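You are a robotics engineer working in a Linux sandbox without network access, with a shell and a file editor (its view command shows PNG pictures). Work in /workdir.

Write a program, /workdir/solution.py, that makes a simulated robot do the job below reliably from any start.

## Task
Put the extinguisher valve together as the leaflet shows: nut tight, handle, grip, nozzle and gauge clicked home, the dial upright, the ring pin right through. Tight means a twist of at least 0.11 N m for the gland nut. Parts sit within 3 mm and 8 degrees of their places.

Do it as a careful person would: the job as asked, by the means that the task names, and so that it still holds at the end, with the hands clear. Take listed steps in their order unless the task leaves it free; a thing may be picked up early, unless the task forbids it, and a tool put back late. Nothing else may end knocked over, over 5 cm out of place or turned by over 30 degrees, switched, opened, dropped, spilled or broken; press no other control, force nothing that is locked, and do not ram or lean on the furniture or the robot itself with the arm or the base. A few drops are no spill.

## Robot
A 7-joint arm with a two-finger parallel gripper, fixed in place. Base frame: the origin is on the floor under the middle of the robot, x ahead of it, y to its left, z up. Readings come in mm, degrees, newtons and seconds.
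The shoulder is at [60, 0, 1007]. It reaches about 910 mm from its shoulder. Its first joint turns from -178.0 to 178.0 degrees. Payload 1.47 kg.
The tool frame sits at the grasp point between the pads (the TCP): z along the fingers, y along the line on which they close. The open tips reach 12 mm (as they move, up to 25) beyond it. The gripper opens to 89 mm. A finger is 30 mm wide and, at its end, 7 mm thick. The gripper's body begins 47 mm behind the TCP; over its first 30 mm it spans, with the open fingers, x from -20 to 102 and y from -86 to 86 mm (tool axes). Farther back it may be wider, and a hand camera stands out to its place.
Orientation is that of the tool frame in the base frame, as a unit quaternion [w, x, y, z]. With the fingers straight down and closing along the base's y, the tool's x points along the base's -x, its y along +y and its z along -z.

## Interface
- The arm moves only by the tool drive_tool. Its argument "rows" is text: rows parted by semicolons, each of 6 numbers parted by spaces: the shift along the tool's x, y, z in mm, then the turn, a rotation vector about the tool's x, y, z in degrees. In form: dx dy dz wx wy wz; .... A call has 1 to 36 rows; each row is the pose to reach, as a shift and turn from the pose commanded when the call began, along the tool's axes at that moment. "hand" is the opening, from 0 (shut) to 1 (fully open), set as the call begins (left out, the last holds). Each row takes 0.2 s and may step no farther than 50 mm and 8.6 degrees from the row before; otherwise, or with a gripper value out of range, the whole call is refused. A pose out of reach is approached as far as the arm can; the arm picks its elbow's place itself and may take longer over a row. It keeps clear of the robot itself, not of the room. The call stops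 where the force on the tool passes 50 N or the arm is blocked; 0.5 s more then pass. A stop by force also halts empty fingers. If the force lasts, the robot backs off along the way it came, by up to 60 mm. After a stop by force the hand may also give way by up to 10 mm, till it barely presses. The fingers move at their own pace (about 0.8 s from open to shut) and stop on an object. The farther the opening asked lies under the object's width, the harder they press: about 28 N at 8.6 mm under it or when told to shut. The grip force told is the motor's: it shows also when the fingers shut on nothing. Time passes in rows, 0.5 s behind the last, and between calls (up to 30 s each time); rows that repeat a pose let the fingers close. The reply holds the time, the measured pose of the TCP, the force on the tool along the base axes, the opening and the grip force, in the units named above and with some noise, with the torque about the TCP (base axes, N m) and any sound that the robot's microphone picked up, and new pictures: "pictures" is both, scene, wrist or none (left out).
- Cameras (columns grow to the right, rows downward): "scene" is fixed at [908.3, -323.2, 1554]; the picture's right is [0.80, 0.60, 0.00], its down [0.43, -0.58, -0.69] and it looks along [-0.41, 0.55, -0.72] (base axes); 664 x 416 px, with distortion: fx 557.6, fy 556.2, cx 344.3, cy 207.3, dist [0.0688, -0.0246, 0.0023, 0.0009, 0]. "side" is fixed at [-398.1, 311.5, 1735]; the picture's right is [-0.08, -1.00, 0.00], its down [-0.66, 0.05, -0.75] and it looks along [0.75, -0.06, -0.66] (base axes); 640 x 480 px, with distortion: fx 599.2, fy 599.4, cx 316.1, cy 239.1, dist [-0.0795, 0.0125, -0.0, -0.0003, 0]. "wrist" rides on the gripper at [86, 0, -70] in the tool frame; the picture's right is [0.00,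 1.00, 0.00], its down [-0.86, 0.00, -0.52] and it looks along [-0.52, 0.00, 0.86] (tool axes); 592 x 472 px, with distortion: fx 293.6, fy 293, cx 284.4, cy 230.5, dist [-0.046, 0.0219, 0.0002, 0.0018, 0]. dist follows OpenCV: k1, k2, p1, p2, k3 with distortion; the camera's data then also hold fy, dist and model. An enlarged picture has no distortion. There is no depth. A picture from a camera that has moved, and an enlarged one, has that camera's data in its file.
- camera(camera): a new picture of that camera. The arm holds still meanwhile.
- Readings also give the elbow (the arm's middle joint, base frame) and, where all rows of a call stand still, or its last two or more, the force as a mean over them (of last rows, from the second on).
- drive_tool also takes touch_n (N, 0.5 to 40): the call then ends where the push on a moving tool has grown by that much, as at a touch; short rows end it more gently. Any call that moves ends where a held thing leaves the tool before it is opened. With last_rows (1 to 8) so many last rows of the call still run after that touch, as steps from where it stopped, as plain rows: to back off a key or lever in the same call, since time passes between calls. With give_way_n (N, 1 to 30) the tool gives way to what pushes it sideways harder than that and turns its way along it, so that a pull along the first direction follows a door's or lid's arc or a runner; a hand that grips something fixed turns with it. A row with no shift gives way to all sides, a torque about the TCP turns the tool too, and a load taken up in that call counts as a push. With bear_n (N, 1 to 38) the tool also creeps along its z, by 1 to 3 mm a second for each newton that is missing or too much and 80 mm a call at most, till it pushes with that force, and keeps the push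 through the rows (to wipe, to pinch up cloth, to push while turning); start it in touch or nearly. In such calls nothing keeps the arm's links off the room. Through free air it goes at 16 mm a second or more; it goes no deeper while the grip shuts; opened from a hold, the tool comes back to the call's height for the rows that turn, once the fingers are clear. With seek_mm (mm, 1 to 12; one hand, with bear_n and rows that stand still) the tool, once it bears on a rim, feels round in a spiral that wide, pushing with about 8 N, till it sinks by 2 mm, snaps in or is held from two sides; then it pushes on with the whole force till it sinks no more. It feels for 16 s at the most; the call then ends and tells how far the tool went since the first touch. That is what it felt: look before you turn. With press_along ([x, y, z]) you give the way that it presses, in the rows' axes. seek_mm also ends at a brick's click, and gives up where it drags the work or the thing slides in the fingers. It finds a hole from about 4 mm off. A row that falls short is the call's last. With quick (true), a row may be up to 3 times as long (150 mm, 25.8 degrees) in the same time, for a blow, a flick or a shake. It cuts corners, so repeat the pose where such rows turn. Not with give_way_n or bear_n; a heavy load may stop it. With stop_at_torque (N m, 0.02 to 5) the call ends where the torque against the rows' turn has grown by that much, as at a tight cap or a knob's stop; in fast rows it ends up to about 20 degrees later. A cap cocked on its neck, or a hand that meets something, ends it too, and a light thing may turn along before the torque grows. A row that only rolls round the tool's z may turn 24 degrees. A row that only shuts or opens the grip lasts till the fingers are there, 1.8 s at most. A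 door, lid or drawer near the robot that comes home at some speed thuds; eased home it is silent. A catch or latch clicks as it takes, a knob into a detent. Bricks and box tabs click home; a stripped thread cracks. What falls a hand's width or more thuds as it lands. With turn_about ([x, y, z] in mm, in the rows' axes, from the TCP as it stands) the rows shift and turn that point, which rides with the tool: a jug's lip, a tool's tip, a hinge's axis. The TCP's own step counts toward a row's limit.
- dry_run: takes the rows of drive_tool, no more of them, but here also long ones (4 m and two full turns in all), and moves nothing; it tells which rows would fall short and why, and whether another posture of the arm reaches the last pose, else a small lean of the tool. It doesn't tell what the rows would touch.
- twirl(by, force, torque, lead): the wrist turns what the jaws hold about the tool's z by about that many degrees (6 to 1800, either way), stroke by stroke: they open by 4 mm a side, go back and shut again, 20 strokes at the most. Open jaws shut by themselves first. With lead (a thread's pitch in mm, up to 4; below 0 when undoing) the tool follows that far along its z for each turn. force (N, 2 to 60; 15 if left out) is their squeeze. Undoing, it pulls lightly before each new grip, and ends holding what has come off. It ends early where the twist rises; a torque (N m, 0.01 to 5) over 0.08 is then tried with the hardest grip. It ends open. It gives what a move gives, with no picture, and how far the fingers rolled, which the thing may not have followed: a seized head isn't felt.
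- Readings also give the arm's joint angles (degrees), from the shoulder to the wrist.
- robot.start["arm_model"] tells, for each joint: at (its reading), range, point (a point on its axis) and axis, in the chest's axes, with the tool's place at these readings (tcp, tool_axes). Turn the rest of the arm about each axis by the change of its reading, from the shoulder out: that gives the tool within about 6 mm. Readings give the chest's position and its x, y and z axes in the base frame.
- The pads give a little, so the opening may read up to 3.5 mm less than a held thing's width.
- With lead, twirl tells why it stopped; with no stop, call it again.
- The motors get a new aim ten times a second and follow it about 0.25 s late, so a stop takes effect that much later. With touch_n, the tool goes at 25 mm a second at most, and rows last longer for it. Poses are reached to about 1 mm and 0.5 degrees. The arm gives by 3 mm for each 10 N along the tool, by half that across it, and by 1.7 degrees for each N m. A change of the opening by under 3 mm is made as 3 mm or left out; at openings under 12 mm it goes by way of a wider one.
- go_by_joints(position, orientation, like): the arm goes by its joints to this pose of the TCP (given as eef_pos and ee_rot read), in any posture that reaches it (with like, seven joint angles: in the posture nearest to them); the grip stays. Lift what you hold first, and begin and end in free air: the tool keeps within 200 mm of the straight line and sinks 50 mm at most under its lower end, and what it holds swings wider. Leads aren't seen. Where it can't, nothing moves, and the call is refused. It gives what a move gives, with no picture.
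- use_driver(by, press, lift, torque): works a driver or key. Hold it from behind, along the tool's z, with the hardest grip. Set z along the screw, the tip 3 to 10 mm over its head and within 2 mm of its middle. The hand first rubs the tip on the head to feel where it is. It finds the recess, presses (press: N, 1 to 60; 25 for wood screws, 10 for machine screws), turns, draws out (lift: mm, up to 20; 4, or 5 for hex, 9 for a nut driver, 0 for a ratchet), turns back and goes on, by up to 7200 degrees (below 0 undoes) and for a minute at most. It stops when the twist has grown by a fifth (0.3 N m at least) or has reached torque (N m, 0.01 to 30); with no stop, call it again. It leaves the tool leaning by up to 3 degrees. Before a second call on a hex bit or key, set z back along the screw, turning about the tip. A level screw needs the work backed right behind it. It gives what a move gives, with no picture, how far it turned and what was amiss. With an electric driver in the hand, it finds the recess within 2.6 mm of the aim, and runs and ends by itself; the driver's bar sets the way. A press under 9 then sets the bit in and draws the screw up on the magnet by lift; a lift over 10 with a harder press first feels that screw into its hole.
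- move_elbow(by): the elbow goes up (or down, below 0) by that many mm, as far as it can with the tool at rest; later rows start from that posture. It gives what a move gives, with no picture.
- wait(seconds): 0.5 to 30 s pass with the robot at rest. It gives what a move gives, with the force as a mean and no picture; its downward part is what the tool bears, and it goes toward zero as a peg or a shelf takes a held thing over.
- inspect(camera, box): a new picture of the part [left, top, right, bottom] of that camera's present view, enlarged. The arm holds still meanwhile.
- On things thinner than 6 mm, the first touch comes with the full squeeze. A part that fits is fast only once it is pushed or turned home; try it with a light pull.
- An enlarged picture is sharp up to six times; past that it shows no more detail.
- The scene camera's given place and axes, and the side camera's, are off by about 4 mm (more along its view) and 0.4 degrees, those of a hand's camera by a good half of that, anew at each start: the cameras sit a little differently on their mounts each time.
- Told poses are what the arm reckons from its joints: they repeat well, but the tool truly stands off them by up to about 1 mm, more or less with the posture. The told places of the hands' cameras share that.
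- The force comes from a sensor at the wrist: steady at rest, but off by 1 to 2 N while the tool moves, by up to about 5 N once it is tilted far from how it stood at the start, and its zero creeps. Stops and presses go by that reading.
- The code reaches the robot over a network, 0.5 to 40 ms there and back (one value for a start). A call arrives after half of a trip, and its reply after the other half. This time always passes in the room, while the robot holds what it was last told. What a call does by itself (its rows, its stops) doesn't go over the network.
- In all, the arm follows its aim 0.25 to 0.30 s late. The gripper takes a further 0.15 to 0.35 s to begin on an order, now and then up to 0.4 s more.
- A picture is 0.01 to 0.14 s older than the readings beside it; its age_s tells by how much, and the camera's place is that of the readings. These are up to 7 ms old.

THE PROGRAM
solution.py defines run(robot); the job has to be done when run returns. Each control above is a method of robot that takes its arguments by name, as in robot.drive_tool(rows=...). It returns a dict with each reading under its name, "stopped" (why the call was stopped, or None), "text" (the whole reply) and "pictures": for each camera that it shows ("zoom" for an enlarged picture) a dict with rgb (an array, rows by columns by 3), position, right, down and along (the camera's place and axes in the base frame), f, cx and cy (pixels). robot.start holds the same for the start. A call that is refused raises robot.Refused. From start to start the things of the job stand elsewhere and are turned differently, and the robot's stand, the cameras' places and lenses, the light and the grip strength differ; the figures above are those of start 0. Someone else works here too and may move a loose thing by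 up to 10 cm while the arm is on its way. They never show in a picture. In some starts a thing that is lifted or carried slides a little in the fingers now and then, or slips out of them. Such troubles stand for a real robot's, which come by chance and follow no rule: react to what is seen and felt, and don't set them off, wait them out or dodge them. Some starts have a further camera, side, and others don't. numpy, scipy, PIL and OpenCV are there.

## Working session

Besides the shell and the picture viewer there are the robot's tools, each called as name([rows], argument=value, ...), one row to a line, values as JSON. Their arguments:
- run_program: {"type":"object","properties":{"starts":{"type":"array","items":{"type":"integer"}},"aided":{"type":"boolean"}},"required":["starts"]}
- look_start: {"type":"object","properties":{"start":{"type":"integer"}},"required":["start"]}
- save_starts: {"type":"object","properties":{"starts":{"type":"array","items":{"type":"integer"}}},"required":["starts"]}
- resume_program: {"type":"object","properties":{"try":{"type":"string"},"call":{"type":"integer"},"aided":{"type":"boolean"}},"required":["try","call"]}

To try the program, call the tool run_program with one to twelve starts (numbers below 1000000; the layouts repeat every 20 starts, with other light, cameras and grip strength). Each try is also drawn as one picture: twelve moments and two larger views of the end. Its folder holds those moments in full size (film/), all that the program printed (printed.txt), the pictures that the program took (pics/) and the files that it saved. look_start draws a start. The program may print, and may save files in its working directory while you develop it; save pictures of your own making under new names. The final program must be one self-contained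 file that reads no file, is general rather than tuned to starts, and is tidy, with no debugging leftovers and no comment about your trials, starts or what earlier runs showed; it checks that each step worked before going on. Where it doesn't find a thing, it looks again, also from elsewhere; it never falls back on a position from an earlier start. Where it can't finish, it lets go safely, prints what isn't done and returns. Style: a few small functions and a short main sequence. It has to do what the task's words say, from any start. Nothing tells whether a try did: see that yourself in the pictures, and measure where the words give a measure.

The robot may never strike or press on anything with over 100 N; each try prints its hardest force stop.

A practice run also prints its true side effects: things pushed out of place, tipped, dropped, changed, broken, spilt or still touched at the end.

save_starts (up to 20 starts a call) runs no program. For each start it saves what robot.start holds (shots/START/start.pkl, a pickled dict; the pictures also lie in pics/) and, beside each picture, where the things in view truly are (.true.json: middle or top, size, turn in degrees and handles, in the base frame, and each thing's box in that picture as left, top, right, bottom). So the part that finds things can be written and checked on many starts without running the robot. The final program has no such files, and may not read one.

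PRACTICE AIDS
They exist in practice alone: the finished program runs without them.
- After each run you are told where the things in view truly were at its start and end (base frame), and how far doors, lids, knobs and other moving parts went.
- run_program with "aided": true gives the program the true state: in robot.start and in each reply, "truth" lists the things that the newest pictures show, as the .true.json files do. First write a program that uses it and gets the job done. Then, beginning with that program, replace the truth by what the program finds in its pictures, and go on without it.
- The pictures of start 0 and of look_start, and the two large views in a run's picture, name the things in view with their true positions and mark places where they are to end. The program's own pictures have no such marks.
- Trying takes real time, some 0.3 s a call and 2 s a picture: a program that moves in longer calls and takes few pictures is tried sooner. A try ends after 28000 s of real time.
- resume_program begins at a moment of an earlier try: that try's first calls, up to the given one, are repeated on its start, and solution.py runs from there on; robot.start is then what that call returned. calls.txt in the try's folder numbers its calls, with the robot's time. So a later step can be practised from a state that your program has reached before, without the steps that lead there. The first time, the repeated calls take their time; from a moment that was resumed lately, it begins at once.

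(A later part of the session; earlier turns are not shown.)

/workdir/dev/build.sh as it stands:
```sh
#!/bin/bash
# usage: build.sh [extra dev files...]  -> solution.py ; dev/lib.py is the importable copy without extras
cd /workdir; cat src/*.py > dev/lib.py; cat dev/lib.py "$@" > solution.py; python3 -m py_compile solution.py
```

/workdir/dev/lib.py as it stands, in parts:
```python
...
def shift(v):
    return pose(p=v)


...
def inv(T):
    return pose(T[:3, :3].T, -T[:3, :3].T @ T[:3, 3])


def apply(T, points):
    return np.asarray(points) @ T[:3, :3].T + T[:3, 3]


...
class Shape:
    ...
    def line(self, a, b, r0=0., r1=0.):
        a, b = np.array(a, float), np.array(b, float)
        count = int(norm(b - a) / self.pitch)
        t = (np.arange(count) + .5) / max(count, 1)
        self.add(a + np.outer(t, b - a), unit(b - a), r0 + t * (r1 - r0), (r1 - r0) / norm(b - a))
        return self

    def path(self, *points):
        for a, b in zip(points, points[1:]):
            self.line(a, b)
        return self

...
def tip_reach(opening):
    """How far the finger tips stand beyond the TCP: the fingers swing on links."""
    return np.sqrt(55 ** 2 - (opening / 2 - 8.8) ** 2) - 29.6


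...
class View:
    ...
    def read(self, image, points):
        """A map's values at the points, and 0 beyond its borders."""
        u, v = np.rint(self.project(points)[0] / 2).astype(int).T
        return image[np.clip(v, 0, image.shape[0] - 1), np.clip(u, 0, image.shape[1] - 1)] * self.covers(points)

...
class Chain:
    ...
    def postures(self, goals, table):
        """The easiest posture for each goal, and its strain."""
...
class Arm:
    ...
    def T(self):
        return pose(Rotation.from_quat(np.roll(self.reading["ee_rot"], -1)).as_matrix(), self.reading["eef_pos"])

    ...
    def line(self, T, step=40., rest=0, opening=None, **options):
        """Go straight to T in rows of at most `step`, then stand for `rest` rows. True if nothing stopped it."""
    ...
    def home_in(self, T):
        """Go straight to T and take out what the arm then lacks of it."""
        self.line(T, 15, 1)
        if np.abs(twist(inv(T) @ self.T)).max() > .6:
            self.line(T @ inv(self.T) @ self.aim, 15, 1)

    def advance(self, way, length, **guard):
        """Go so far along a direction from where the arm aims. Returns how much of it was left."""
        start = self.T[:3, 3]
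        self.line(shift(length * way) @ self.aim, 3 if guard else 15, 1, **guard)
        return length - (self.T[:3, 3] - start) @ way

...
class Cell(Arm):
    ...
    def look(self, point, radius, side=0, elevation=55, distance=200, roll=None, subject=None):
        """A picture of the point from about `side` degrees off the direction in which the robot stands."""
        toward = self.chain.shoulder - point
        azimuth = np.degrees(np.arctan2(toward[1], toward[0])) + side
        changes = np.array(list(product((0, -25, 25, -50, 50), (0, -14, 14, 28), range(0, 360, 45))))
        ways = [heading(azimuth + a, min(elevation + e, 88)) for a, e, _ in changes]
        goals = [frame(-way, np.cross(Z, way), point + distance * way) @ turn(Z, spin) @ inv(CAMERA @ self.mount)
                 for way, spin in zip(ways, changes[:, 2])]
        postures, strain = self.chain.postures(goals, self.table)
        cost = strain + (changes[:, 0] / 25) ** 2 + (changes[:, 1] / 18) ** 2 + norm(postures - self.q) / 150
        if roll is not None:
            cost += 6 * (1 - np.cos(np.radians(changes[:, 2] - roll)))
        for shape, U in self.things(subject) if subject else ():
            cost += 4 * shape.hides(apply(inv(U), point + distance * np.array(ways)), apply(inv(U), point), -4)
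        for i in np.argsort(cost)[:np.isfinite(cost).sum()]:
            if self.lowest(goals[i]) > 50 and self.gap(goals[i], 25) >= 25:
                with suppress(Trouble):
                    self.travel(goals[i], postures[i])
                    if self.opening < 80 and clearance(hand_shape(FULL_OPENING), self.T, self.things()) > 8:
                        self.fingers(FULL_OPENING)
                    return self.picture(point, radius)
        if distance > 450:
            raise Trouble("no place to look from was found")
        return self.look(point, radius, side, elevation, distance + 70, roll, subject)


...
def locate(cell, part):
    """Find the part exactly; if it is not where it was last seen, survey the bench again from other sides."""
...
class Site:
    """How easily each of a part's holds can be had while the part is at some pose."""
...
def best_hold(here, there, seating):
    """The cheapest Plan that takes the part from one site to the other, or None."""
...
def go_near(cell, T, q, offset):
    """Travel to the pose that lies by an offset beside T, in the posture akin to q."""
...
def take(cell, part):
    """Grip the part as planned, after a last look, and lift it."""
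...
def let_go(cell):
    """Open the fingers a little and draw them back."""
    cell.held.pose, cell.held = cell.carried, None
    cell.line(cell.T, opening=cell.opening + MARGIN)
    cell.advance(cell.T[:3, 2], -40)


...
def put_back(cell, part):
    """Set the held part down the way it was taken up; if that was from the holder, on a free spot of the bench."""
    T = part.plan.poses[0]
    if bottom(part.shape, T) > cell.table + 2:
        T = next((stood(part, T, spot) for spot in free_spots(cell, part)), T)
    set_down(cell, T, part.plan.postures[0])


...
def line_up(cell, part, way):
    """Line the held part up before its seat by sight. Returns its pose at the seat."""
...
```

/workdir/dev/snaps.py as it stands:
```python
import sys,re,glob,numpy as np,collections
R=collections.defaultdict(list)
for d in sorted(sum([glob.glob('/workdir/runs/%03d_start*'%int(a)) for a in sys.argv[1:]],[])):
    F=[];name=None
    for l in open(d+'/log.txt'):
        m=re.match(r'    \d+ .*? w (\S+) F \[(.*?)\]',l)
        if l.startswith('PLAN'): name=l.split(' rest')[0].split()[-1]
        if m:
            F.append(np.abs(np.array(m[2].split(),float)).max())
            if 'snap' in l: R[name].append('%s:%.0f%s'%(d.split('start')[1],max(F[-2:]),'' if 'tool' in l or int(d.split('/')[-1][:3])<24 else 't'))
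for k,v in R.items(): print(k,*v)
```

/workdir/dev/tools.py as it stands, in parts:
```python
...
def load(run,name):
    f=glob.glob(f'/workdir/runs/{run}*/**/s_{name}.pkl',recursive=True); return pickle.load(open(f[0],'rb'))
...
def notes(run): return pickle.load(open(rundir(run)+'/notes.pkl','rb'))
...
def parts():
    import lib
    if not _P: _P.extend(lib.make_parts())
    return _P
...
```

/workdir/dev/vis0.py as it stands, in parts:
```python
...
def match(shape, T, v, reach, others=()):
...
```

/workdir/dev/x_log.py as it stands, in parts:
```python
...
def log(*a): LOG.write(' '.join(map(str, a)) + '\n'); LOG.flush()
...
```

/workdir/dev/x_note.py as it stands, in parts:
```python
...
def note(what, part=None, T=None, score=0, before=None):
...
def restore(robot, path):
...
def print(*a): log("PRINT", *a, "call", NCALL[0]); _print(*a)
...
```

```bash
cd /workdir; cat dev/odd.py; cat dev/seg.sh; cat dev/tools.py; cat dev/t14.py; cat dev/t16.py
```

```text
"""odd.py RUN [START..]: the unusual lines of a run's logs"""
import sys,re,glob
run=int(sys.argv[1])
for d in sorted(glob.glob('/workdir/runs/%03d_start*'%run),key=lambda d:int(d.split('start')[1])):
    if sys.argv[2:] and d.split('start')[1] not in sys.argv[2:]: continue
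    print('==',d.split('/')[-1]); last=None; seen={}
    for l in open(d+'/log.txt'):
        l=re.sub(r' +',' ',l.rstrip()) if not re.match(r'    \d',l) else ('HEARD '+re.sub(r' +',' ',l.strip())[:20]+' '+' '.join(re.findall('pop|thud|crack|knock|bang',l)) if re.search('pop|thud|crack|knock|bang',l) else '')
        l=l.replace('[ ','[').replace(' ]',']').strip()
        show=l.startswith(('PRINT','END','CRASH','REFUSED','HEARD','tips','DRAG')) or 'Error' in l
        m=re.match(r'(pregrasp|inhand|final) (\w+) p\d+ ([\d.]+) moved \[(.*?)\] turn \[(.*?)\](?: err \[(.*?)\] tilt (\d+)/(\d+))?',l)
        if m:
            v=[[abs(float(x)) for x in (g or '0').split()] for g in m.groups()[3:6]]
            show=float(m[3])<.55 or max(v[0])>1.8 or max(v[1])>3.5 or max(v[2])>2.3 or (m[7] and abs(int(m[7])-int(m[8]))>3.5)
        if l.startswith('left'): show=float(l.split()[1])>3; l+=' '+last
        if l.startswith('PLAN'): last=l.split(' rest')[0].split()[-1]; show='STOPOVER' in l and last!='handle' or float(re.search(r'(SEAT|STOPOVER) ([\d.]+)',l)[2])>7
        key=re.sub(r'[-\d. ]','',l)
        if show:
            seen[key]=seen.get(key,0)+1
            if seen[key]<=2: print(' ',l.replace('; trying again','')[:150])
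#!/bin/bash
# seg.sh RUN START 'from-regex' [nth] [lines] [skip-to-regex]: compact log segment
awk -v p="$3" -v n="${4:-1}" '$0~p{c++} c>=n' /workdir/runs/$(printf %03d $1)_start$2/log.txt | awk -v p="${6:-.}" '$0~p{g=1} g' | grep -v "picture" | sed 's/  */ /g; s/\[drive\] t=[0-9.]* r=[0-9]*//; s/ t=[0-9.]* r=[0-9]*//; s/\[ /[/g; s/ \]/]/g; s/stopped in row/st/; s/: the force on the tool.*//; s/\[(.the tool went since the first touch/went/; s/\. / /g; s/\.\]/]/g' | cut -c1-${W:-120} | head -${5:-30}
import numpy as np, cv2, pickle, glob, json, os, sys
np.set_printoptions(precision=2, suppress=True, linewidth=160)
def ray(p,u,v):
    if 'dist' in p:
        K=np.array([[p['f'],0,p['cx']],[0,p.get('fy',p['f']),p['cy']],[0,0,1]])
        x,y=cv2.undistortPoints(np.array([[[u,v]]],float),K,np.array(p['dist'],float))[0,0]
    else: x,y=(u-p['cx'])/p['f'],(v-p['cy'])/p.get('fy',p['f'])
    d=np.array(p['right'])*x+np.array(p['down'])*y+np.array(p['along']); return np.array(p['position'],float),d/np.linalg.norm(d)
def onz(p,u,v,z):
    o,d=ray(p,u,v); return o+d*(z-o[2])/d[2]
def tri(obs):
    A=np.zeros((3,3));b=np.zeros(3);R=[]
    for p,u,v in obs:
        o,d=ray(p,u,v);M=np.eye(3)-np.outer(d,d);A+=M;b+=M@o;R.append((M,o))
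    X=np.linalg.solve(A,b);return X,[round(float(np.linalg.norm(M@(X-o))),2) for M,o in R]
def load(run,name):
    f=glob.glob(f'/workdir/runs/{run}*/**/s_{name}.pkl',recursive=True); return pickle.load(open(f[0],'rb'))
def sheet(ims,out,cols=2,size=None,names=None,gamma=1.0):
    g=[]
    for i,x in enumerate(ims):
        im=(x['rgb'] if isinstance(x,dict) else x)[:,:,::-1].copy()
        if gamma!=1: im=(255*(im/255.)**gamma).astype(np.uint8)
        if size is None: size=im.shape[1::-1]
        if im.shape[1::-1]!=tuple(size): im=cv2.resize(im,size,interpolation=cv2.INTER_AREA)
        n=names[i] if names else (x.get('name','') if isinstance(x,dict) else '')
        cv2.putText(im,str(n),(4,16),0,0.55,(0,255,255),1); g.append(im)
    while len(g)%cols: g.append(g[0]*0)
    cv2.imwrite(out,np.vstack([np.hstack(g[i:i+cols]) for i in range(0,len(g),cols)]))
def rundir(run): return glob.glob(f'/workdir/runs/{int(run):03d}_*')[0]
def raw(run,i):
    d=pickle.load(open(f'{rundir(run)}/v_{i:03d}.pkl','rb')); d['picture']['rgb']=cv2.imdecode(d['picture']['rgb'],1); return d
def getview(run,i,mount=None,wood=None):
    import lib
    d=raw(run,i); v=lib.View(d['picture'],d['mount'] if mount is None else mount,[(lib.hand_shape(round(d['opening'])),d['hand'])],wood); v.raw=d; return v
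def draw(view,things,colour=(0,255,0),im=None,scale=1):
    import lib
    if im is None: im=cv2.resize(view.rgb,None,fx=scale,fy=scale,interpolation=cv2.INTER_CUBIC)
    for shape,T in things:
        p,_=lib.visible_edges(shape,T,view)
        for u,v in (view.project(p)[0]+.5)*scale-.5:
            if 0<=u<im.shape[1]-1 and 0<=v<im.shape[0]-1: im[int(round(v)),int(round(u))]=colour
    return im
def rundir(run):
    if isinstance(run,tuple): return f'/workdir/runs/{run[0]:03d}_start{run[1]}'
    return glob.glob(f'/workdir/runs/{int(run):03d}_*')[0]
def S(i): return (15 if i<10 else 16,i)
def info(i): return pickle.load(open(rundir(S(i))+'/s_all.pkl','rb'))
class FakeRobot:
    class Refused(Exception): pass
    def __init__(s,i): s.start=pickle.load(open(f'/workdir/shots/{i%20}/start.pkl','rb'))
    def camera(s,camera): return {'pictures':s.start['pictures']}
def offline(i):
    import lib
    I=info(i);cell=lib.Cell(FakeRobot(i));cell.valve,cell.mount=I['valve'],I['mount']
    px=getview(S(i),0).rgb.reshape(-1,3);cell.wood=np.median(px[px[:,0]>1.2*px[:,2]],0)
    cell.fixtures=[(lib.BODY,cell.valve),(lib.LEAFLET,cell.valve@lib.shift(150*lib.Y))]
    return cell,cell.screened([getview(S(i),k,None,cell.wood) for k in range(5,17)]),I['truth']
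def notes(run): return pickle.load(open(rundir(run)+'/notes.pkl','rb'))
_P=[]
def parts():
    import lib
    if not _P: _P.extend(lib.make_parts())
    return _P
def things_of(n):
    import lib
    return [(parts()[k].shape if isinstance(k,int) else lib.BONNET.shape if k=='BONNET' else getattr(lib,k),U) for k,U in n['things']]
def crop(view,shape,poses,size=400,gamma=.7,margin=1.25):
    import lib
    cols=[(0,255,0),(255,0,255),(0,255,255)]
    uv=view.project(lib.apply(poses[0],shape.cloud))[0];c=(uv.min(0)+uv.max(0))/2;h=max((uv.max(0)-uv.min(0)).max()/2*margin,40);k=size/2/h
    im=cv2.warpAffine(view.rgb,np.array([[k,0,size/2-k*c[0]],[0,k,size/2-k*c[1]]]),(size,size),flags=cv2.INTER_CUBIC);im=(255*(im/255.)**gamma).astype(np.uint8)
    for T,col in zip(poses,cols):
        p,_=lib.visible_edges(shape,T,view);p=p[view.sees(p)]
        for u,v in (view.project(p)[0]-c)*k+size/2: cv2.circle(im,(int(round(u)),int(round(v))),1,col,-1)
    return im
"""t14.py RUN START CHECKPOINT FIRSTPIC [sheet]: replay a survey"""
from tools import *
import lib
from lib import *
def load_cell(run,start,c):
    I=pickle.load(open(f'{rundir((run,start))}/c_{c}.pkl','rb'))
    cell=Cell(FakeRobot(start))
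    for k in "valve wood outline in_hand aim".split(): setattr(cell,k,I[k])
    cell.mount=I["mount"] if "mount" in I else I["mounts"]["wrist"]
    cell.fixtures=list(zip((BODY,LEAFLET,HOLDER),I["fixtures"])); cell.strangers=[(BONNET.shape,T) for T in I["strangers"]]
    for p,(p.pose,p.rest,p.home,p.placed,pl) in zip(cell.parts,I["parts"]): pass
    return cell
if __name__=='__main__':
    run,start,c,p0=map(int,sys.argv[1:5])
    cell=load_cell(run,start,c)
    views=cell.screened([getview((run,start),k,None,cell.wood) for k in range(p0,p0+12)])
    if len(sys.argv)>5: sheet([v.rgb for v in views],'v/a.png',4,(400,320),list(range(p0,p0+12)))
    find_fixtures(cell,views)
    print('outline',len(cell.outline),[apply(inv(cell.valve),T[:3,3]).round(0) for _,T in cell.fixtures])
    fl=apply(inv(cell.valve),floor_spots(cell)); print(fl.min(0),fl.max(0))
    for f in recognise(cell,views,3,floor_spots(cell)): print(f.part.name,f.rest,'%.2f'%f.score,apply(inv(cell.valve),f.middle).round(0))
    print({t['name']:apply(inv(cell.valve),t['centre']).round(0).tolist() for t in views[0].raw['truth']})
"""t16.py RUN START CHECKPOINT PIC PART: replay an examine"""
from tools import *
import lib
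from lib import *
from t14 import load_cell
run,start,c,k,pi=map(int,sys.argv[1:6])
cell=load_cell(run,start,c); part=cell.parts[pi]
views=[getview((run,start),j,None,cell.wood) for j in (k,k+1)]
t=[t for t in views[0].raw['truth'] if part.name.split()[-1] in t['name'] and not t['name'].startswith('tap')][0]; middle=np.array(t['centre']); print(t)
floor=floor_spots(cell); floor=floor[norm((floor-middle)[:,:2])<part.shape.radius+20]
views=cell.screened(views)
for n,rest,spots in trials(cell,part,views,floor):
    print('rest',n,len(spots),[('%.2f'%s,(apply(T,part.shape.middle)-middle).round(0).tolist(),round(clearance(part.shape,T,cell.fixtures,0),1)) for s,T in search(part.shape,part.placements(rest,max(16,int(part.shape.radius))),spots,views,2.4)])
F=recognise(cell,views,2.4,floor,part)
for f in F: print(f.part.name,f.rest,'%.2f'%f.score,(f.middle-middle).round(1),'tilt %.1f'%angle(f.pose[:3,2],Z))
F=[f for f in F if f.part is part][:3]
if F: sheet([crop(v,part.shape,[f.pose for f in F],500) for v in views],'v/a.png',2)
```

```bash
cd /workdir; cat > dev/t24.py <<'E'
"""t24.py RUN..: grip presses: geometry and force trace"""
from tools import *
from lib import *
import re
for d in sorted(sum([glob.glob('/workdir/runs/%03d_start*'%int(a)) for a in sys.argv[1:]],[])):
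    if not os.path.exists(d+'/notes.pkl'): continue
    L=open(d+'/log.txt').read().split('\n'); N=pickle.load(open(d+'/notes.pkl','rb'))
    idx=[i for i,l in enumerate(L) if l.startswith('  inhand grip')]; ns=[n for n in N if n['what']=='inhand' and n['part']==4]
    for i,n in zip(idx,ns):
        if not L[i+1].startswith('  host') and not any(l.startswith('  host') for l in L[i:i+5]): continue
        G=inv(n['T'])@n['hand']; c=apply(G,[(x,0,tip_reach(27.8)) for x in (-15,15)])[:,[0,2]]; c=c[np.argsort(c[:,0])]
        tr=[]
        for l in L[i+1:i+40]:
            if l.startswith(('  inhand','PRINT','PLAN','  final')): break
            m=re.match(r'    \d+ .*? F \[(.*?)\] \| \[.*?\] (\d+)/',l)
            if m and 'tool' in l:
                f=float(m[1].split()[2])
                if f>5 or 'snap' in l: tr.append('%.0f%s%s'%(f,'/'+m[2] if int(m[2])>1 else '','*' if 'snap' in l else ''))
        print(d[14:],'lean %3.0f'%np.degrees(np.arctan2(G[0,2],-G[2,2])),'tips',c.round(0).astype(int).tolist(),' '.join(tr))
E
dev/py dev/t24.py 22 23 24 25 26 27
```

```text
023_start2 lean   1 tips [[-22, 11], [8, 12]] 
024_start0 lean  -0 tips [[-23, 10], [7, 10]] 6/4 5/4 8/4 10/4 14/4 16/4 18/2*
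024_start13 lean   0 tips [[-23, 11], [7, 11]] 7/2 10/3 12/3 16/3 19/3 20*
024_start18 lean  15 tips [[-12, 8], [17, 15]] 6/3 9/3 12/3 17/3 20/2 24/2 27/2 32/2 35/2 39/2 42/2
024_start2 lean  -0 tips [[-23, 11], [7, 11]] 9 11 16 18*
024_start5 lean   0 tips [[-23, 9], [7, 10]] 8 10 15 18 22 24 27 31*
025_start5 lean   0 tips [[-22, 11], [8, 11]] 8 11 15 18 22 24
026_start5 lean   0 tips [[-24, 11], [6, 11]] 8 11 15 18 22 24 29 31/2 33/4 34/7
027_start1 lean   0 tips [[-16, 10], [14, 10]] 8 10 13 15 19 19/2 22/3 26/3 28/3 32/3 34/3 38/3 41/3
027_start1 lean   1 tips [[-15, 9], [15, 10]] 8/3 9/3 12/3 15/3 19/3 22/3 25/3 27/3 31/3 33/3 36/3 40/3
027_start1 lean -15 tips [[-15, 16], [14, 8]] 7 10 14 16 18/3 20/4 24/4 27/4 30/4 32/4 35/4 39/5 38/5
027_start1 lean -15 tips [[-16, 15], [13, 7]] 7/5 10/5 14/5 16/5 20/5 22/5 25/6 24/11 27/11 30/11 33/11 35/12 38/12 42/12
027_start1 lean  -0 tips [[-16, 11], [14, 11]] 7 11 13 16 19 22 24 26/2 29/2 31/4 34/4 36/4 39/4 41/4
027_start1 lean  -0 tips [[-16, 10], [14, 10]] 8/6 10/6 10/5 11/5 13/5 17/5 18/4 22/4 25/4 29/4 31/4 35/4 37/4 40/4
027_start1 lean  -0 tips [[-15, 10], [15, 10]] 6 8 10 14 16 20 22/2 23/3 26/4 28/4 31/4 34/4 37/4 40/4 42/4
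027_start1 lean   0 tips [[-16, 9], [14, 9]] 8/5 8/5 10/5 14/5 16/5 19/5 21/5 26/5 28/5 30/5 34/4 36/4 37 40 43
027_start1 lean -15 tips [[-15, 16], [14, 8]] 8 11 14 17 18/3 21/4 24/4 27/4 30/4 34/4 37/4 38/5 39/6
027_start1 lean -15 tips [[-14, 16], [15, 8]] 8/6 10/6 13/6
027_start1 lean  45 tips [[6, 4], [27, 26]] 8 11 14 15/4 19/4 22/4 26/5 28/6 30/7 33/7 37/7 40/7 44/7
027_start1 lean  44 tips [[6, 4], [27, 25]] 8/8 6/8 8/8 10/8 13/8 16/8 20/8 24/8 27/7 30/7 34/7 36/7 41/7
027_start1 lean  -0 tips [[-16, 11], [14, 10]] 6 8 10 14 16 20 22 24/2 27/3 28/4 31/4 35/4 38/4 39/4 43/4
027_start1 lean   0 tips [[-16, 10], [14, 10]] 6/4 5/4 8/4 9/4 12/4 15/4 19/4 21/4 25/4 27/4 31/4 33/4 37/4 39/4 43/4
027_start1 lean  -0 tips [[-15, 11], [15, 11]] 7 10 14 16 19 21 24/2 26/2 28/3 30/4 33/4 36/4 39/4 42/4 7/4
027_start1 lean   0 tips [[-15, 10], [15, 11]] 7/5 9/5 12/5 14/5 17/5 20/5 22/5 25/5 28/5 31/4 34/4 38/4 40/4
027_start1 lean   0 tips [[-15, 11], [15, 11]] 7 9 13 15 18 20 23 25/2 27/3 30/4 32/4 36/4 38/4 41/4
027_start1 lean   1 tips [[-15, 10], [15, 11]] 7/5 8/5 11/5 14/5 18/5 20/5 23/4 26/4 28/4 32/4 35/4 38/4 41/4
027_start1 lean -15 tips [[-15, 16], [14, 8]] 7 9 13 16/2 18/4 21/4 23/4 26/4 30/4 32/5 35/5 37/5 41/5
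027_start1 lean -14 tips [[-15, 14], [14, 7]] 7/6 9/6 12/6 15/5 18/5 21/5 23/5 25/5 29/5 32/5 36/5 40/5
027_start1 lean -30 tips [[-11, 18], [15, 3]] 7 10 13 15/4 17/4 20/4 24/5 27/6 31/7 33/8 36/8 39/9 43/9
027_start1 lean -30 tips [[-11, 17], [15, 3]] 6/9 8/9 13/9 15/9 18/9 21/9 24/9 29/9 32/9 35/9 38/9 42/9
027_start1 lean   0 tips [[-16, 11], [14, 11]] 7 9 13 15 19 21 23 25/2 28/3 29/4 32/4 36/4 38/4 41/4
027_start1 lean   0 tips [[-15, 10], [15, 11]] 7/5 7/5 9/5 11/5 14/5 18/5 21/5 24/5 27/5 30/5 32/5 36/5 38/5 42/5
027_start12 lean -16 tips [[-15, 16], [14, 8]] 8 11 13 16/3 20/4 22/4 26/4 29/4 32/4 35/5 38/8 39/9
027_start12 lean -15 tips [[-15, 15], [14, 7]] 8/10 11/10 16/10 18/10 22/11 22/14 25/14 27/15 29/15 32/16 35/16 38/16 43/16
027_start12 lean -15 tips [[-15, 15], [14, 7]] 8 10 14/2 15/3 19*
027_start13 lean -15 tips [[-14, 15], [15, 7]] 7 10 14 15/2 18/4 22/4 24/4 27/4 31/4 34/4 37/4 38/6 40/6
027_start13 lean -15 tips [[-13, 13], [16, 5]] 7/6 9/6 12/6 15/6 19/6 21/6 24/6 28/6 31/6 35/6 38/6 42/6
027_start13 lean -15 tips [[-14, 16], [15, 8]] 7 10 12 15/3 16/4 20/4 23/4 25/4 30/4 32/4 35/4 38/5 41/5
027_start13 lean -14 tips [[-14, 16], [15, 8]] 7/5 10/5 12/5 15/5 19/5 22/5 25/5 28/5 32/5 35/5 39/6 38/8
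027_start13 lean   0 tips [[-15, 10], [15, 10]] 8 10 14 16 18 20/2 23/2 27*
027_start14 lean -15 tips [[-15, 16], [14, 8]] 8 11 14/2 16/4 20/4 23/4 27/4 29/4 34/5 37/5 39/5
027_start14 lean -14 tips [[-15, 16], [14, 8]] 5/4 7/4 10/4 14/4 17/4 21/4 24/4 27/4 32/4 35/4 39/4 39/3
027_start14 lean   0 tips [[-15, 12], [15, 12]] 8 11 15 18 20*
027_start18 lean  45 tips [[7, 4], [28, 25]] 10 12/2 15/4 20/4 24/5 27/5 32/5 36/5 41/5
027_start18 lean  44 tips [[7, 3], [28, 24]] 6/6 10/6 14/6 17/6 23/6 26/6 31/6 34/6 40/6 44/6 6/6
027_start18 lean  45 tips [[7, 4], [29, 25]] 10 12/3 15/4 19/4 24/5 27/8 30/10 34/11 38/11 43/11
027_start18 lean  45 tips [[7, 4], [29, 25]] 
027_start18 lean  45 tips [[7, 5], [28, 26]] 5 11 11/4 16/4 20/4 24/6 27/7 30/10 29/21
027_start18 lean  45 tips [[7, 6], [28, 27]] 
027_start18 lean  38 tips [[2, 6], [26, 24]] 5 10 13 19 22 27 30 34 38 42
027_start18 lean  38 tips [[2, 6], [26, 24]] 10 13 16 22 25 30 33 39/2 42/2
027_start18 lean -15 tips [[-15, 16], [14, 8]] 9 12 14/3 18/4 22/4 24/4 30/5 34/5 35/6 38/7
027_start18 lean -14 tips [[-14, 15], [15, 7]] 8/7 14/7 16/7 21/7 25/7 28/7 33/7 35/7 41/7
027_start18 lean   0 tips [[-16, 11], [14, 11]] 10 12 18 19*
027_start7 lean -15 tips [[-15, 15], [14, 7]] 8 11 13/4 18/4 21/4 24/4 30/5 32/5 35/7 37/9 41/9
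027_start7 lean -15 tips [[-16, 14], [13, 6]] 8/9 13/9 17/9 20/9 26/9 29/9 33/9 36/9 39/9
027_start7 lean  -0 tips [[-15, 11], [15, 11]] 5 8 11 16 19 23*
```

```bash
cd /workdir; W=150 dev/seg.sh 27 1 'PLAN grip' 1 24 'host'; echo; W=150 dev/seg.sh 27 7 'PLAN grip' 1 20 'host'; echo;  W=150 dev/seg.sh 27 13 'PLAN grip' 4 16 'host'; echo; W=150 dev/seg.sh 24 5 'PLAN grip' 1 16 'host'
```

```text
 host p66 0.00 moved [0 -0.3 -0.2] turn [-0 -0 -0]
 249  [19.6 -0.6 175.4] w 28.1 F [-0.5 -0.2 -0] | [-30 0 149] 0/-45.0 tool [49.2 0.4 26] 
 250  [19.6 0.3 159.3] w 28.1 F [-0.2 -0.9 1.1] | [-30 1 133] 0/-45.0 tool [49.9 0.3 26] st 9
 left 0.2 call 250
 251  [19.6 0.6 159.3] w 28.1 F [-0.4 -0.8 3.3] | [-30 2 133] 0/-45.0 tool [49.2 0.7 26] 
 252  [19.8 0.9 159.2] w 28.1 F [-1.2 -2.4 7.5] | [-30 2 133] 0/-45.0 tool [49.3 0.4 26] 
 253  [19.8 0.8 159.2] w 28.1 F [-0.9 -1.7 9.7] | [-30 2 133] 0/-45.0 tool [49.3 0.5 26] 
 254  [19.8 0.7 159.1] w 28.1 F [-1.8 -1.8 13.1] | [-30 2 133] 0/-45.0 tool [49.4 0.5 25.8] 
 255  [19.8 0.6 159] w 28.1 F [-1.2 -1.8 15.2] | [-30 2 133] 1/-45.0 tool [49.4 0.6 25.6] 
 256  [20 0.7 158.2] w 28.1 F [-1.9 -3.3 18.7] | [-30 2 134] 1/-45.0 tool [49.6 0.5 23.7] 
 257  [20.1 0.5 157.6] w 28.1 F [-1 -0.8 19.2] | [-30 2 134] 2/-45.0 tool [49.7 0.6 23] 
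 258  [20.1 0.4 157.3] w 28.1 F [-1.4 -1.4 21.9] | [-30 2 135] 3/-45.0 tool [49.8 0.7 21.8] 
 259  [20.1 0.4 157.3] w 28.1 F [-0.9 -1.9 25.5] | [-30 2 135] 3/-45.0 tool [49.8 0.7 21.7] 
 260  [20.1 0.3 157.3] w 28.1 F [-0.3 -2 28.3] | [-30 2 135] 3/-45.0 tool [49.8 0.8 21.7] 
 261  [20.1 0.3 157.3] w 28.1 F [-1 -3.5 32.2] | [-30 2 135] 3/-45.0 tool [49.8 0.8 21.7] 
 262  [20 0.3 157.3] w 28.1 F [-0.7 -2.4 34.3] | [-30 2 135] 3/-45.0 tool [49.7 0.6 21.6] 
 263  [20.1 0.3 157.3] w 28.1 F [-1.4 -3.7 38.2] | [-30 2 135] 3/-45.0 tool [49.8 0.6 21.6] 
 264  [20 0.3 157.3] w 28.1 F [-0.8 -4.1 40.7] | [-30 2 135] 3/-45.0 tool [49.8 0.6 21.5] 
 265  [20 0.4 158.7] w 28.1 F [-1.1 -0.6 1.8] | [-30 2 136] 3/-45.0 tool [49.8 0.5 21.9] 
 pressed -0.4 call 265
 266  [20.4 0.5 173.6] w 28.1 F [-0.7 -0.1 -0.4] | [-29 1 151] 3/-45.0 tool [49.5 -0.3 21.8] 
 267  [19.6 0.4 175.6] w 28.1 F [-0.6 -0.5 -0.3] | [-30 1 153] 3/-45.0 tool [50 0.2 21.9] 
 inhand grip p67 0.84 moved [-0.1 0.2 0.9] turn [0 0.5 -0.1] err [-1.3 0.4 4.3] tilt 3/0
 host p69 0.00 moved [0.1 -0 -0.4] turn [-0 -0 0]

 host p66 0.00 moved [-0.2 0 0] turn [-0 0 -0]
 241  [26.1 -0.4 175.8] w 27.9 F [-0.4 -0.1 -1] | [-29 0 147] 1/-45.0 tool [46.7 0.6 41.3] 
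 242  [26.1 0.6 174.5] w 27.9 F [-0.3 0 -0.9] | [-29 0 147] 0/-45.0 tool [46.3 -0.2 40.8] 
 243  [25.6 0.4 160.8] w 27.9 F [-1.2 -0.5 0.5] | [-30 1 133] 1/-45.0 tool [46.4 0.7 41.1] st 8
 left 1.7 call 243
 244  [25.9 0.5 160.7] w 27.9 F [-2.7 -0.5 3.3] | [-30 1 133] 1/-45.0 tool [46.6 0.6 41.1] 
 245  [25.7 0.6 160.6] w 27.9 F [-2 -1.6 8.2] | [-30 1 133] 1/-45.0 tool [46.5 0.5 41] 
 246  [25.8 0.7 160.2] w 27.9 F [-2.1 -2.8 11.3] | [-30 1 133] 1/-45.0 tool [46.6 0.4 40.8] 
 247  [26.1 0.7 158.9] w 27.9 F [-1.5 -2.6 13.4] | [-30 1 134] 4/-45.0 tool [47.5 0.3 38.6] 
 248  [26 0.6 158.9] w 27.9 F [-1.8 -2.3 17.6] | [-30 1 134] 4/-45.0 tool [47.5 0.3 38.5] 
 249  [26 0.6 158.8] w 27.9 F [-0.7 -2.8 21.1] | [-30 1 134] 4/-45.0 tool [47.6 0.4 38.3] 
 250  [26 0.5 158.7] w 27.9 F [-0.6 -2.1 24] | [-30 1 135] 4/-45.0 tool [48 0.4 37.1] 
 251  [26.1 0.5 158.5] w 27.9 F [-1.3 -4.9 29.5] | [-30 1 135] 5/-44.0 tool [48.1 0.3 37] 
 252  [26.3 0.3 158.4] w 27.9 F [-0.6 -2.7 31.5] | [-30 1 136] 5/-44.0 tool [48.6 0.2 35.9] 
 253  [26.5 0.3 157.9] w 27.9 F [-0.8 -4.5 34.6] | [-29 1 137] 7/-44.0 tool [47.9 0.3 34.1] 
 254  [26.6 0.4 156.3] w 27.9 F [0.1 -4.2 36.7] | [-29 1 139] 9/-44.0 tool [49.1 0.1 30.6] 
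 255  [26.6 0.4 156.3] w 27.9 F [-0.3 -4.2 41.1] | [-29 1 139] 9/-44.0 tool [49 0 30.6] 
 256  [26.6 0.1 157.5] w 27.9 F [-1.8 -0.8 3.7] | [-29 1 140] 9/-44.0 tool [49 0.4 30.8] 
 pressed -1.7 call 256
 257  [27.9 -0.3 173.6] w 27.9 F [-0.3 0.3 -1.4] | [-28 0 156] 9/-44.0 tool [49.5 0 31] 

 host p127 0.00 moved [-0.5 0.6 0.2] turn [-0 -0 0]
 524  [19.9 -0.4 175.8] w 28.1 F [-0.1 0.1 -0.4] | [-29 1 148] 0/-45.0 tool [-49 -0.8 27.5] 
 525  [19.7 1.1 175.6] w 28.1 F [0.1 0.2 -0.3] | [-30 1 147] 0/-45.0 tool [-49.5 -0.5 28.3] 
 526  [19.6 0.9 160.6] w 28.1 F [0.1 0.1 0.9] | [-30 1 132] 0/-45.0 tool [-49.3 -0.7 28.4] st 8
 left 1.0 call 526
 527  [19.7 1 160.5] w 28.1 F [0 -0.3 3.1] | [-30 1 132] 0/-45.0 tool [-49.4 -0.6 28.4] 
 528  [19.8 1.1 160.3] w 28.1 F [-0.5 -2.4 7.6] | [-30 1 132] 0/-45.0 tool [-49.4 -0.7 28.2] 
 529  [19.9 0.9 160.3] w 28.1 F [-0.7 -1.2 9.7] | [-30 1 132] 0/-45.0 tool [-49.5 -0.8 28.3] 
 530  [19.9 1.1 160.2] w 28.1 F [-0.7 -3.5 14] | [-30 1 132] 0/-45.0 tool [-49.5 -0.6 28.3] 
 531  [19.9 0.9 160.1] w 28.1 F [-0.9 -2.5 16] | [-30 1 132] 1/-45.0 tool [-49.5 -0.6 28.1] 
 532  [19.6 0.9 159.5] w 28.1 F [-0.4 -2.9 18.4] | [-30 1 132] 1/-45.0 tool [-49.4 -0.4 27.2] 
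 533  [19.8 0.9 159] w 28.1 F [-0.9 -3.5 20.2] | [-30 1 132] 2/-45.0 tool [-49.6 -0.4 26.7] 
 534  [20 0.9 158.7] w 28.1 F [-0.5 -2.7 22.8] | [-30 1 133] 2/-45.0 tool [-49.8 -0.4 25.3] 
 535  [19.4 0.5 158] w 28.1 F [-1.8 -4.1 26.6] | [-30 1 132] 1/-45.0 tool [-49.5 -0.8 25.1] snap 
 536  [19.1 0.5 158.2] w 28.1 F [-0.8 -0.4 2.4] | [-30 1 131] 0/-45.0 tool [-49.4 -0.8 25.8] 
 pressed -1.4 clicked call 536

 host p61 0.00 moved [0 -0.1 -0] turn [-0 -0 -0]
 227  [11.5 0.3 174.3] w 28.0 F [0.4 0 -0.7] | [-29 -0 148] 0/-45.0 tool [40.9 -0.3 25.6] 
 228  [10.9 -0.1 159.3] w 28.0 F [0 -0.6 0.2] | [-30 -1 133] 0/-45.0 tool [40.9 -0.6 25.7] st 8
 left 0.6 call 228
 229  [11 -0.2 159.2] w 28.0 F [-0.8 -0.5 2.8] | [-30 -1 133] 0/-45.0 tool [40.9 -0.5 25.6] 
 230  [10.9 0.2 159.2] w 28.0 F [-0.6 -3.9 8.1] | [-31 -0 133] 0/-45.0 tool [41.6 -0.1 25.6] 
 231  [10.8 -0 159.1] w 28.0 F [-0.6 -2.8 10.5] | [-31 -0 133] 0/-45.0 tool [41.5 0 25.5] 
 232  [10.8 -0 159.1] w 28.0 F [-0.2 -3.2 14.7] | [-31 -0 133] 0/-45.0 tool [41.4 -0 25.6] 
 233  [10.9 -0.1 159] w 28.0 F [-1 -3.3 17.5] | [-31 -0 133] 0/-45.0 tool [41.5 0 25.5] 
 234  [10.9 -0.1 158.9] w 28.0 F [-0.7 -4.2 21.5] | [-31 -0 133] 1/-45.0 tool [41.5 -0.1 25.4] 
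 235  [10.7 -0.1 158.9] w 28.0 F [-0.1 -4.4 24.3] | [-31 -0 133] 1/-45.0 tool [41.4 -0.1 25.3] 
 236  [11.1 -0.2 158.7] w 28.0 F [-0.9 -5 27] | [-31 -0 133] 1/-45.0 tool [41.7 -0 25.1] 
 237  [11 -0.7 157.8] w 28.0 F [-0.7 -5.8 30.6] | [-30 -1 132] 0/-45.0 tool [41 -0.2 25.2] snap 
 238  [11 -0.6 157.8] w 28.0 F [-0.8 1.4 -0.7] | [-30 -1 132] 0/-45.0 tool [41 -0.2 25.1] 
 pressed -0.9 clicked call 238
 239  [11.7 -1.2 157.5] w 37.2 F [0.4 -0.2 -0.3] | [-30 -1 132] 0/-45.0 
```

```bash
cd /workdir; python3 dev/snaps.py 24 27; ls runs/027_start1 | grep -v '^v_' | tr '\n' ' '; sed -n 249,252p runs/027_start1/calls.txt | cut -c1-400; cat dev/e13.py; cat dev/e14.py
```

```text
handle 0:28 13:25 18:23 2:26 3:28 5:17 1:31 12:21 13:26 14:32 18:24 7:18
grip 0:18 13:20 2:18 5:31 12:19 13:27 14:20 18:19 7:23
gauge 0:20 13:32t 2:28 5:32t 12:26 14:29t 18:23 7:27
nozzle 0:35t 13:16 2:21t 5:23 12:15 14:20 7:20
c_1041.pkl c_1062.pkl c_113.pkl c_1159.pkl c_1259.pkl c_1331.pkl c_147.pkl c_160.pkl c_185.pkl c_230.pkl c_296.pkl c_371.pkl c_471.pkl c_48.pkl c_492.pkl c_592.pkl c_684.pkl c_757.pkl c_764.pkl c_78.pkl c_796.pkl c_869.pkl c_890.pkl c_939.pkl calls.txt film film.png held.pkl log.txt notes.pkl pics printed.txt solution.py 249 483.6 s drive_tool
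250 486.0 s drive_tool
251 487.1 s drive_tool
252 488.3 s drive_tool

EXTRA = False
def run(robot):
    cell = restore(robot, "/workdir/runs/024_start5/c_206.pkl")
    part = cell.parts[4]
    locate(cell, part); part.plan = choose_plan(cell, part); note("plan"); take(cell, part)
    log("grasp", part.plan.grasp, "force", cell.reading["grip_force"])
    way = -Z
    go_near(cell, part.plan.poses[1] @ inv(cell.in_hand), part.plan.postures[1], -part.lead * way)
    goal = line_up(cell, part, way)
    cell.home_in(shift(6 * cell.valve[:3, 0]) @ cell.T)
    idle = cell.force
    cell.advance(way, 20, touch_n=4)
    cell.clicked = False
    cell.press(way, 3, 45, idle)
    cell.advance(way, -10)

EXTRA = False
def run(robot):
    cell = restore(robot, "/workdir/runs/024_start13/c_563.pkl")
    part = cell.parts[6]
    locate(cell, part); draw_clear(cell, part); locate(cell, part); part.plan = choose_plan(cell, part); note("plan", part)
    part = cell.parts[7]; cell.parts[6].home = True
    locate(cell, part); draw_clear(cell, part); locate(cell, part); part.plan = choose_plan(cell, part); note("plan", part)
```

```bash
cd /workdir; cat > dev/e15.py <<'E'

EXTRA = False
def run(robot):
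    cell = restore(robot, "/workdir/runs/027_start1/c_230.pkl")
    part = cell.parts[4]; way = -Z
    everything = part.holds
    for xc, tz in ((-16, 11), (-12, 11), (-4, 11), (-8, 11)):
        groups = [g for g in everything if g.seats and g.grasp[2, 2] < -.999]
        part.holds = []
        for g in groups:
            target = np.array([xc, 0, tz + tip_reach(27.8)])
            part.holds.append(replace(g, shifts=apply(inv(g.grasp), target)[None], costs=np.zeros(1)))
        locate(cell, part)
        here, seat = Site(cell, part, part.pose), Site(cell, part, cell.valve @ part.seat)
        part.plan = best_hold(here, seat, True); note("plan", part); take(cell, part)
        log("grasp", xc, tz, "force", cell.reading["grip_force"])
        go_near(cell, part.plan.poses[1] @ inv(cell.in_hand), part.plan.postures[1], -part.lead * way)
        goal = line_up(cell, part, way)
        idle = cell.force; t0 = np.array(cell.reading["torque"]); cell.clicked = False
        cell.advance(way, 20, touch_n=4)
        z0 = cell.T[2, 3]
        for k in range(16):
            if cell.clicked or cell.T[2, 3] < z0 - 2.2: break
            load = cell.force - idle; aside = .2 * load
            cell.line(shift(2 * way + aside - aside @ way * way) @ cell.aim, rest=2)
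            log("   torque", (cell.valve[:3, :3].T @ (np.array(cell.reading["torque"]) - t0)).round(3), cell.reading["grip_force"])
        cell.line(cell.T)
        if cell.clicked: return let_go(cell)
        cell.advance(way, -16)
        put_back(cell, part)
E
bash dev/build.sh dev/x_log.py dev/x_note.py dev/e15.py && echo built; grep -n CHECKPOINT runs/027_start1/log.txt | head -8
```

```text
built
51:CHECKPOINT spring 48
88:CHECKPOINT stem 78
131:CHECKPOINT gland nut 113
172:CHECKPOINT gland nut 147
187:CHECKPOINT handle 160
216:CHECKPOINT handle 185
270:CHECKPOINT grip 230
349:CHECKPOINT grip 296
```

resume_program(try="027_start1", call=230, aided=true)

```text
start 1: the program crashed; ended at 676 s after 144 calls; force stops 0; side effects: none; picture: runs/028_start1/film.png
truly, at the start (base frame, mm): valve spring middle [704.0, -18.0, 780.0], turned 93.0 degrees; valve stem middle [735.0, 194.0, 772.0], turned 18.0 degrees; ring pin middle [750.0, 78.0, 791.0], turned -46.0 degrees; gland nut middle [540.0, 121.0, 758.0], turned 66.0 degrees; carrying handle middle [563.0, 392.0, 769.0], turned -38.0 degrees; squeeze grip middle [440.0, 273.0, 758.0], turned -137.0 degrees; pressure gauge middle [851.0, 130.0, 762.0], turned -174.0 degrees; nozzle middle [747.0, -10.0, 786.0], turned 134.0 degrees
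truly, at the end (base frame, mm): valve spring middle [617.0, 214.0, 826.0], turned 96.0 degrees; valve stem middle [617.0, 214.0, 851.0], turned 33.0 degrees; ring pin middle [750.0, 78.0, 791.0], turned -46.0 degrees; gland nut middle [617.0, 214.0, 848.0], turned 97.0 degrees; carrying handle middle [594.0, 237.0, 855.0], turned -45.0 degrees; squeeze grip middle [437.0, 277.0, 758.0], turned -142.0 degrees; pressure gauge middle [851.0, 130.0, 762.0], turned -174.0 degrees; nozzle middle [747.0, -10.0, 786.0], turned 134.0 degrees; valve parts holder middle [726.0, 12.0, 762.0], turned -46.0 degrees
Traceback (most recent call last):
  File "solution.py", line 1724, in run
    go_near(cell, part.plan.poses[1] @ inv(cell.in_hand), part.plan.postures[1], -part.lead * way)
    ~~~~~~~^^^^^^^^^^^^^^^^^^^^^^^^^^^^^^^^^^^^^^^^^^^^^^^^^^^^^^^^^^^^^^^^^^^^^^^^^^^^^^^^^^^^^^^
  File "solution.py", line 1353, in go_near
    cell.travel(near, postures[0], touch_n=8)
    ~~~~~~~~~~~^^^^^^^^^^^^^^^^^^^^^^^^^^^^^^
  File "solution.py", line 1001, in travel
    self.glide(start[0])
    ~~~~~~~~~~^^^^^^^^^^
  File "solution.py", line 758, in glide
    if not self.line(T, 30, **guard) or norm(self.T[:3, 3] - T[:3, 3]) > 5:
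           ~~~~~~~~~^^^^^^^^^^^^^^^^
  File "solution.py", line 717, in line
    stopped = self.call("drive_tool", rows=rows, **options)["stopped"]
              ~~~~~~~~~^^^^^^^^^^^^^^^^^^^^^^^^^^^^^^^^^^^^
  File "solution.py", line 937, in call
    raise Trouble(f"the {part.name} slipped out of the fingers")
<run_path>.Trouble: the grip slipped out of the fingers
```

```bash
cd /workdir; grep -E "^grasp|torque|tool.*|PLAN" runs/028_start1/log.txt | awk '/^grasp/{print;next} /torque/{print prev, $0} {prev=$0}' | sed 's/  */ /g; s/\[drive\] t=[0-9.]* r=[0-9]*//; s/w 2[0-9.]*//' | cut -c1-150
```

```text
grasp -16 11 force 27.5
 250  [ 3.3 -0.5 167.8]  F [-0.9 -1.3 3.3] | [-34. 0. 140.] 0/-45.0 tool [37. 0.8 27.6] torque [-0.09 0.02 0.01] 27.6
 251  [ 3.4 -0.5 167.8]  F [-1.5 -2.5 6.2] | [-34. 0. 140.] 0/-45.0 tool [37.1 0.7 27.6] torque [-0.15 0.09 0. ] 27.9
 252  [ 3.3 -0.5 167.8]  F [-0.6 -2.4 8.4] | [-34. 0. 140.] 0/-45.0 tool [37.1 0.8 27.6] torque [-0.23 0.11 0.03] 27.4
 253  [ 3.3 -0.5 167.8]  F [-1.1 -3.4 11.2] | [-34. 0. 140.] 0/-45.0 tool [37.1 0.8 27.5] torque [-0.33 0.11 0.02] 27.4
 254  [ 3.3 -0.5 167.8]  F [-1.8 -3.1 13.5] | [-34. 0. 140.] 0/-45.0 tool [37.1 0.7 27.5] torque [-0.31 0.17 0. ] 28.2
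 255  [ 3.3 -0.7 167.9]  F [-1.1 -3.1 15.7] | [-34. -0. 140.] 0/-45.0 tool [37.8 0.1 27.6] torque [-0.31 0.2 0.02] 27.9
 256  [ 3.2 -0.7 167.9]  F [-1.8 -2.8 17.9] | [-34. -0. 140.] 0/-45.0 tool [37.7 0.1 27.7] torque [-0.32 0.26 0. ] 28.5
 257  [ 3.3 -0.5 167.4]  F [-2.1 -3.1 19.7] | [-34. 0. 140.] 1/-45.0 tool [37.1 0.6 27.1] torque [-0.37 0.23 0.03] 28.0
 258  [ 3.5 -0.3 166.9]  F [-1. -2.6 21.1] | [-34. 0. 140.] 1/-45.0 tool [37.3 0.2 26.7] torque [-0.42 0.17 0.13] 28.0
 259  [ 3.5 -0.3 166.7]  F [-1.9 -2.7 23.7] | [-34. 0. 140.] 2/-45.0 tool [37.3 0.2 26.4] torque [-0.45 0.2 0.09] 28.1
 260  [ 3.5 -0.3 166.7]  F [-1.2 -2.7 25.9] | [-34. 0. 140.] 2/-45.0 tool [37.3 0.2 26.4] torque [-0.46 0.22 0.09] 28.1
 261  [ 3.6 -0.2 166.5]  F [-1.7 -3.6 28.6] | [-34. 0. 140.] 2/-45.0 tool [37.4 0.1 26.2] torque [-0.54 0.26 0.08] 28.2
 262  [ 3.4 -0.1 161.7]  F [ 0.2 0.5 24.9] | [-34. 0. 138.] 11/-45.0 tool [37.3 -0.4 23.3] torque [-0.19 0.21 -0.02] 27.7
grasp -12 11 force 28.3
 293  [ 7.8 -0.9 167.5]  F [-1. -1.1 3.3] | [-34. -1. 140.] 0/-45.0 tool [41.6 -0.1 27.2] torque [-0.13 0.1 0.01] 28.2
 294  [ 7.8 -0.8 167.5]  F [-1.6 -2.4 6.1] | [-34. -1. 140.] 0/-45.0 tool [41.6 -0.2 27.2] torque [-0.27 0.06 0. ] 27.8
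 295  [ 7.8 -0.7 167.4]  F [-2.2 -3.6 9. ] | [-34. -0. 140.] 0/-45.0 tool [42.3 0.4 27.1] torque [-0.25 0.13 0.01] 27.9
 296  [ 7.7 -0.5 167.4]  F [-1.3 -2.6 11. ] | [-34. -0. 140.] 0/-45.0 tool [42.2 0.4 27.1] torque [-0.31 0.26 0.04] 27.6
 297  [ 7.8 -0.6 167.4]  F [-1.9 -3. 13.7] | [-34. -0. 140.] 0/-45.0 tool [42.3 0.4 27. ] torque [-0.34 0.18 0.02] 27.8
 298  [ 7.7 -0.7 167.4]  F [-1. -2.6 16. ] | [-34. -0. 140.] 0/-45.0 tool [42.3 0.4 27. ] torque [-0.33 0.19 0.02] 28.1
 299  [ 7.7 -0.7 167.4]  F [-1.7 -2.1 18.4] | [-34. -0. 140.] 0/-45.0 tool [42.3 0.3 27. ] torque [-0.4 0.17 -0.01] 28.1
 300  [ 7.7 -0.4 167. ]  F [-2.1 -2.4 20.2] | [-34. 0. 140.] 1/-45.0 tool [41.6 0.8 26.5] torque [-0.38 0.21 -0.03] 28.4
 301  [ 7.7 -0.4 166.5]  F [-1.1 -1.8 20.9] | [-34. 0. 140.] 2/-45.0 tool [41.6 0.6 26.1] torque [-0.4 0.22 -0.03] 28.0
 302  [ 7.6 -0. 165.9]  F [-1.7 -1.6 22.8] | [-34. 0. 139.] 4/-45.0 tool [41.5 0.3 26.4] torque [-0.35 0.26 -0.02] 27.7
 303  [ 7.6 0.1 165.4]  F [-2.1 -2.3 24.7] | [-34. 0. 139.] 5/-45.0 tool [41.5 0.1 25.9] torque [-0.48 0.27 0. ] 28.3
 304  [ 7.6 0.1 165.4]  F [-1.2 -2.3 26.3] | [-34. 0. 139.] 5/-45.0 tool [41.5 0.1 25.9] torque [-0.49 0.25 0.01] 28.1
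 305  [ 7.5 0.2 165. ]  F [-1.7 -3.2 29. ] | [-34. 0. 139.] 5/-45.0 tool [41.4 -0. 25.4] torque [-0.59 0.34 0.01] 28.4
grasp -4 11 force 28.3
 336  [ 18. -0.3 168.1]  F [-0.6 -0.6 3.4] | [-29. -0. 140.] 1/-45.0 tool [47.1 0.2 27.4] torque [-0.06 0.11 0.03] 27.6
 337  [ 18.1 -0.2 168. ]  F [-1. -1.9 6.3] | [-29. -0. 140.] 1/-45.0 tool [47.2 0.2 27.3] torque [-0.16 0.21 0.06] 27.8
 338  [ 18.1 -0.2 168.1]  F [-0.2 -1.9 8.6] | [-29. -0. 140.] 1/-45.0 tool [47.2 0.1 27.4] torque [-0.16 0.25 0.07] 28.7
 339  [ 18.1 -0.3 167.9]  F [-0.5 -1.2 10.8] | [-29. -0. 140.] 0/-45.0 tool [47.2 0.1 27.2] torque [-0.2 0.36 0.06] 27.8
 340  [ 18.1 -0.2 167.9]  F [-1.1 -2.1 13.3] | [-29. -0. 140.] 1/-45.0 tool [47.2 -0. 27.2] torque [-0.25 0.29 0.05] 28.2
 341  [ 18.1 -0.2 167.9]  F [-1.9 -3.3 16.1] | [-29. -0. 140.] 1/-45.0 tool [47.2 0. 27.1] torque [-0.33 0.28 0.04] 27.9
 342  [ 18.1 -0.4 167.9]  F [-1. -1.3 16.8] | [-29. -0. 140.] 1/-45.0 tool [47.2 0. 27.1] torque [-0.27 0.27 0.02] 28.4
 343  [ 17.9 -0.2 167.4]  F [-1.8 -2.4 20.1] | [-29. -0. 140.] 1/-45.0 tool [47.1 -0.3 26.5] torque [-0.35 0.21 -0.01] 27.6
 344  [ 18.1 -0.1 167. ]  F [-1.9 -2.7 21.3] | [-29. -0. 140.] 2/-45.0 tool [47.3 -0.4 26. ] torque [-0.35 0.25 -0.03] 28.1
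 345  [ 18. -0.2 166.6]  F [-1.7 -1.9 23.7] | [-29. -0. 139.] 3/-44.0 tool [47.4 -0.3 26.4] torque [-0.38 0.14 -0.04] 27.8
 346  [ 18. -0. 166.5]  F [-2.1 -2.6 25.3] | [-29. -0. 139.] 3/-44.0 tool [47.4 -0.4 26.3] torque [-0.41 0.2 -0.02] 28.0
 347  [ 17.9 -0.1 166.5]  F [-1.5 -1. 27.6] | [-29. -0. 139.] 3/-44.0 tool [47.4 -0.4 26.2] torque [-0.35 0.15 -0.02] 27.9
 348  [ 17.7 0.3 162.5]  F [-1. 0.1 26.6] | [-29. 1. 138.] 11/-45.0 tool [47.1 0.6 23.2] torque [-0.25 0.11 -0.04] 28.1
grasp -8 11 force 28.1
```

```bash
cd /workdir; python3 - <<'E'
s=open('dev/e15.py').read()
s=s.replace("        idle = cell.force;","        cell.home_in(shift(1.3 * cell.valve[:3, 1]) @ cell.T)\n        idle = cell.force;")
s=s.replace("(-16, 11), (-12, 11), (-4, 11), (-8, 11)","(-16, 12), (-12, 12), (-4, 12), (-8, 12), (-8, 10.5)")
head,body=s.split("        groups = ",1)
body="        groups = "+body
s=head+"      with suppress(Trouble):\n"+body
open('dev/e15.py','w').write(s)
E
bash dev/build.sh dev/x_log.py dev/x_note.py dev/e15.py && echo built; cat dev/t19.py
```

```text
built
"""t19.py RUN START..: per-view offsets of the valve body, and calibration score"""
from tools import *
from lib import *
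run=int(sys.argv[1])
for s in map(int,sys.argv[2:]):
    r=(run,s); N=notes(r); V=N[0]['valve']; wood=N[0]['wood']; M=raw(r,6)['mount']
    print('start',s,'mount',twist(M).round(2),'valve z %.1f'%V[2,3])
    pics=list(range(5))+[k for n in N if n['what']=='final' and n['part'] in (1,2) for k in (n['pic']-1,n['pic'])]
    for k in pics:
        v=getview(r,k,M,wood); T,sc=fit(BODY,V,[v],(3,3,3,.01,.01,.5),reaches=(4,3,2.5,2,1.5,1.2,.8,.6,.5))
        d=(T[:3,3]-V[:3,3]); print('  ',k,'%.2f'%sc,'valve',(d@V[:3,:3]).round(1),'cam',(d@v.T[:3,:3]).round(1),'q',v.raw['q'].round(0))
```

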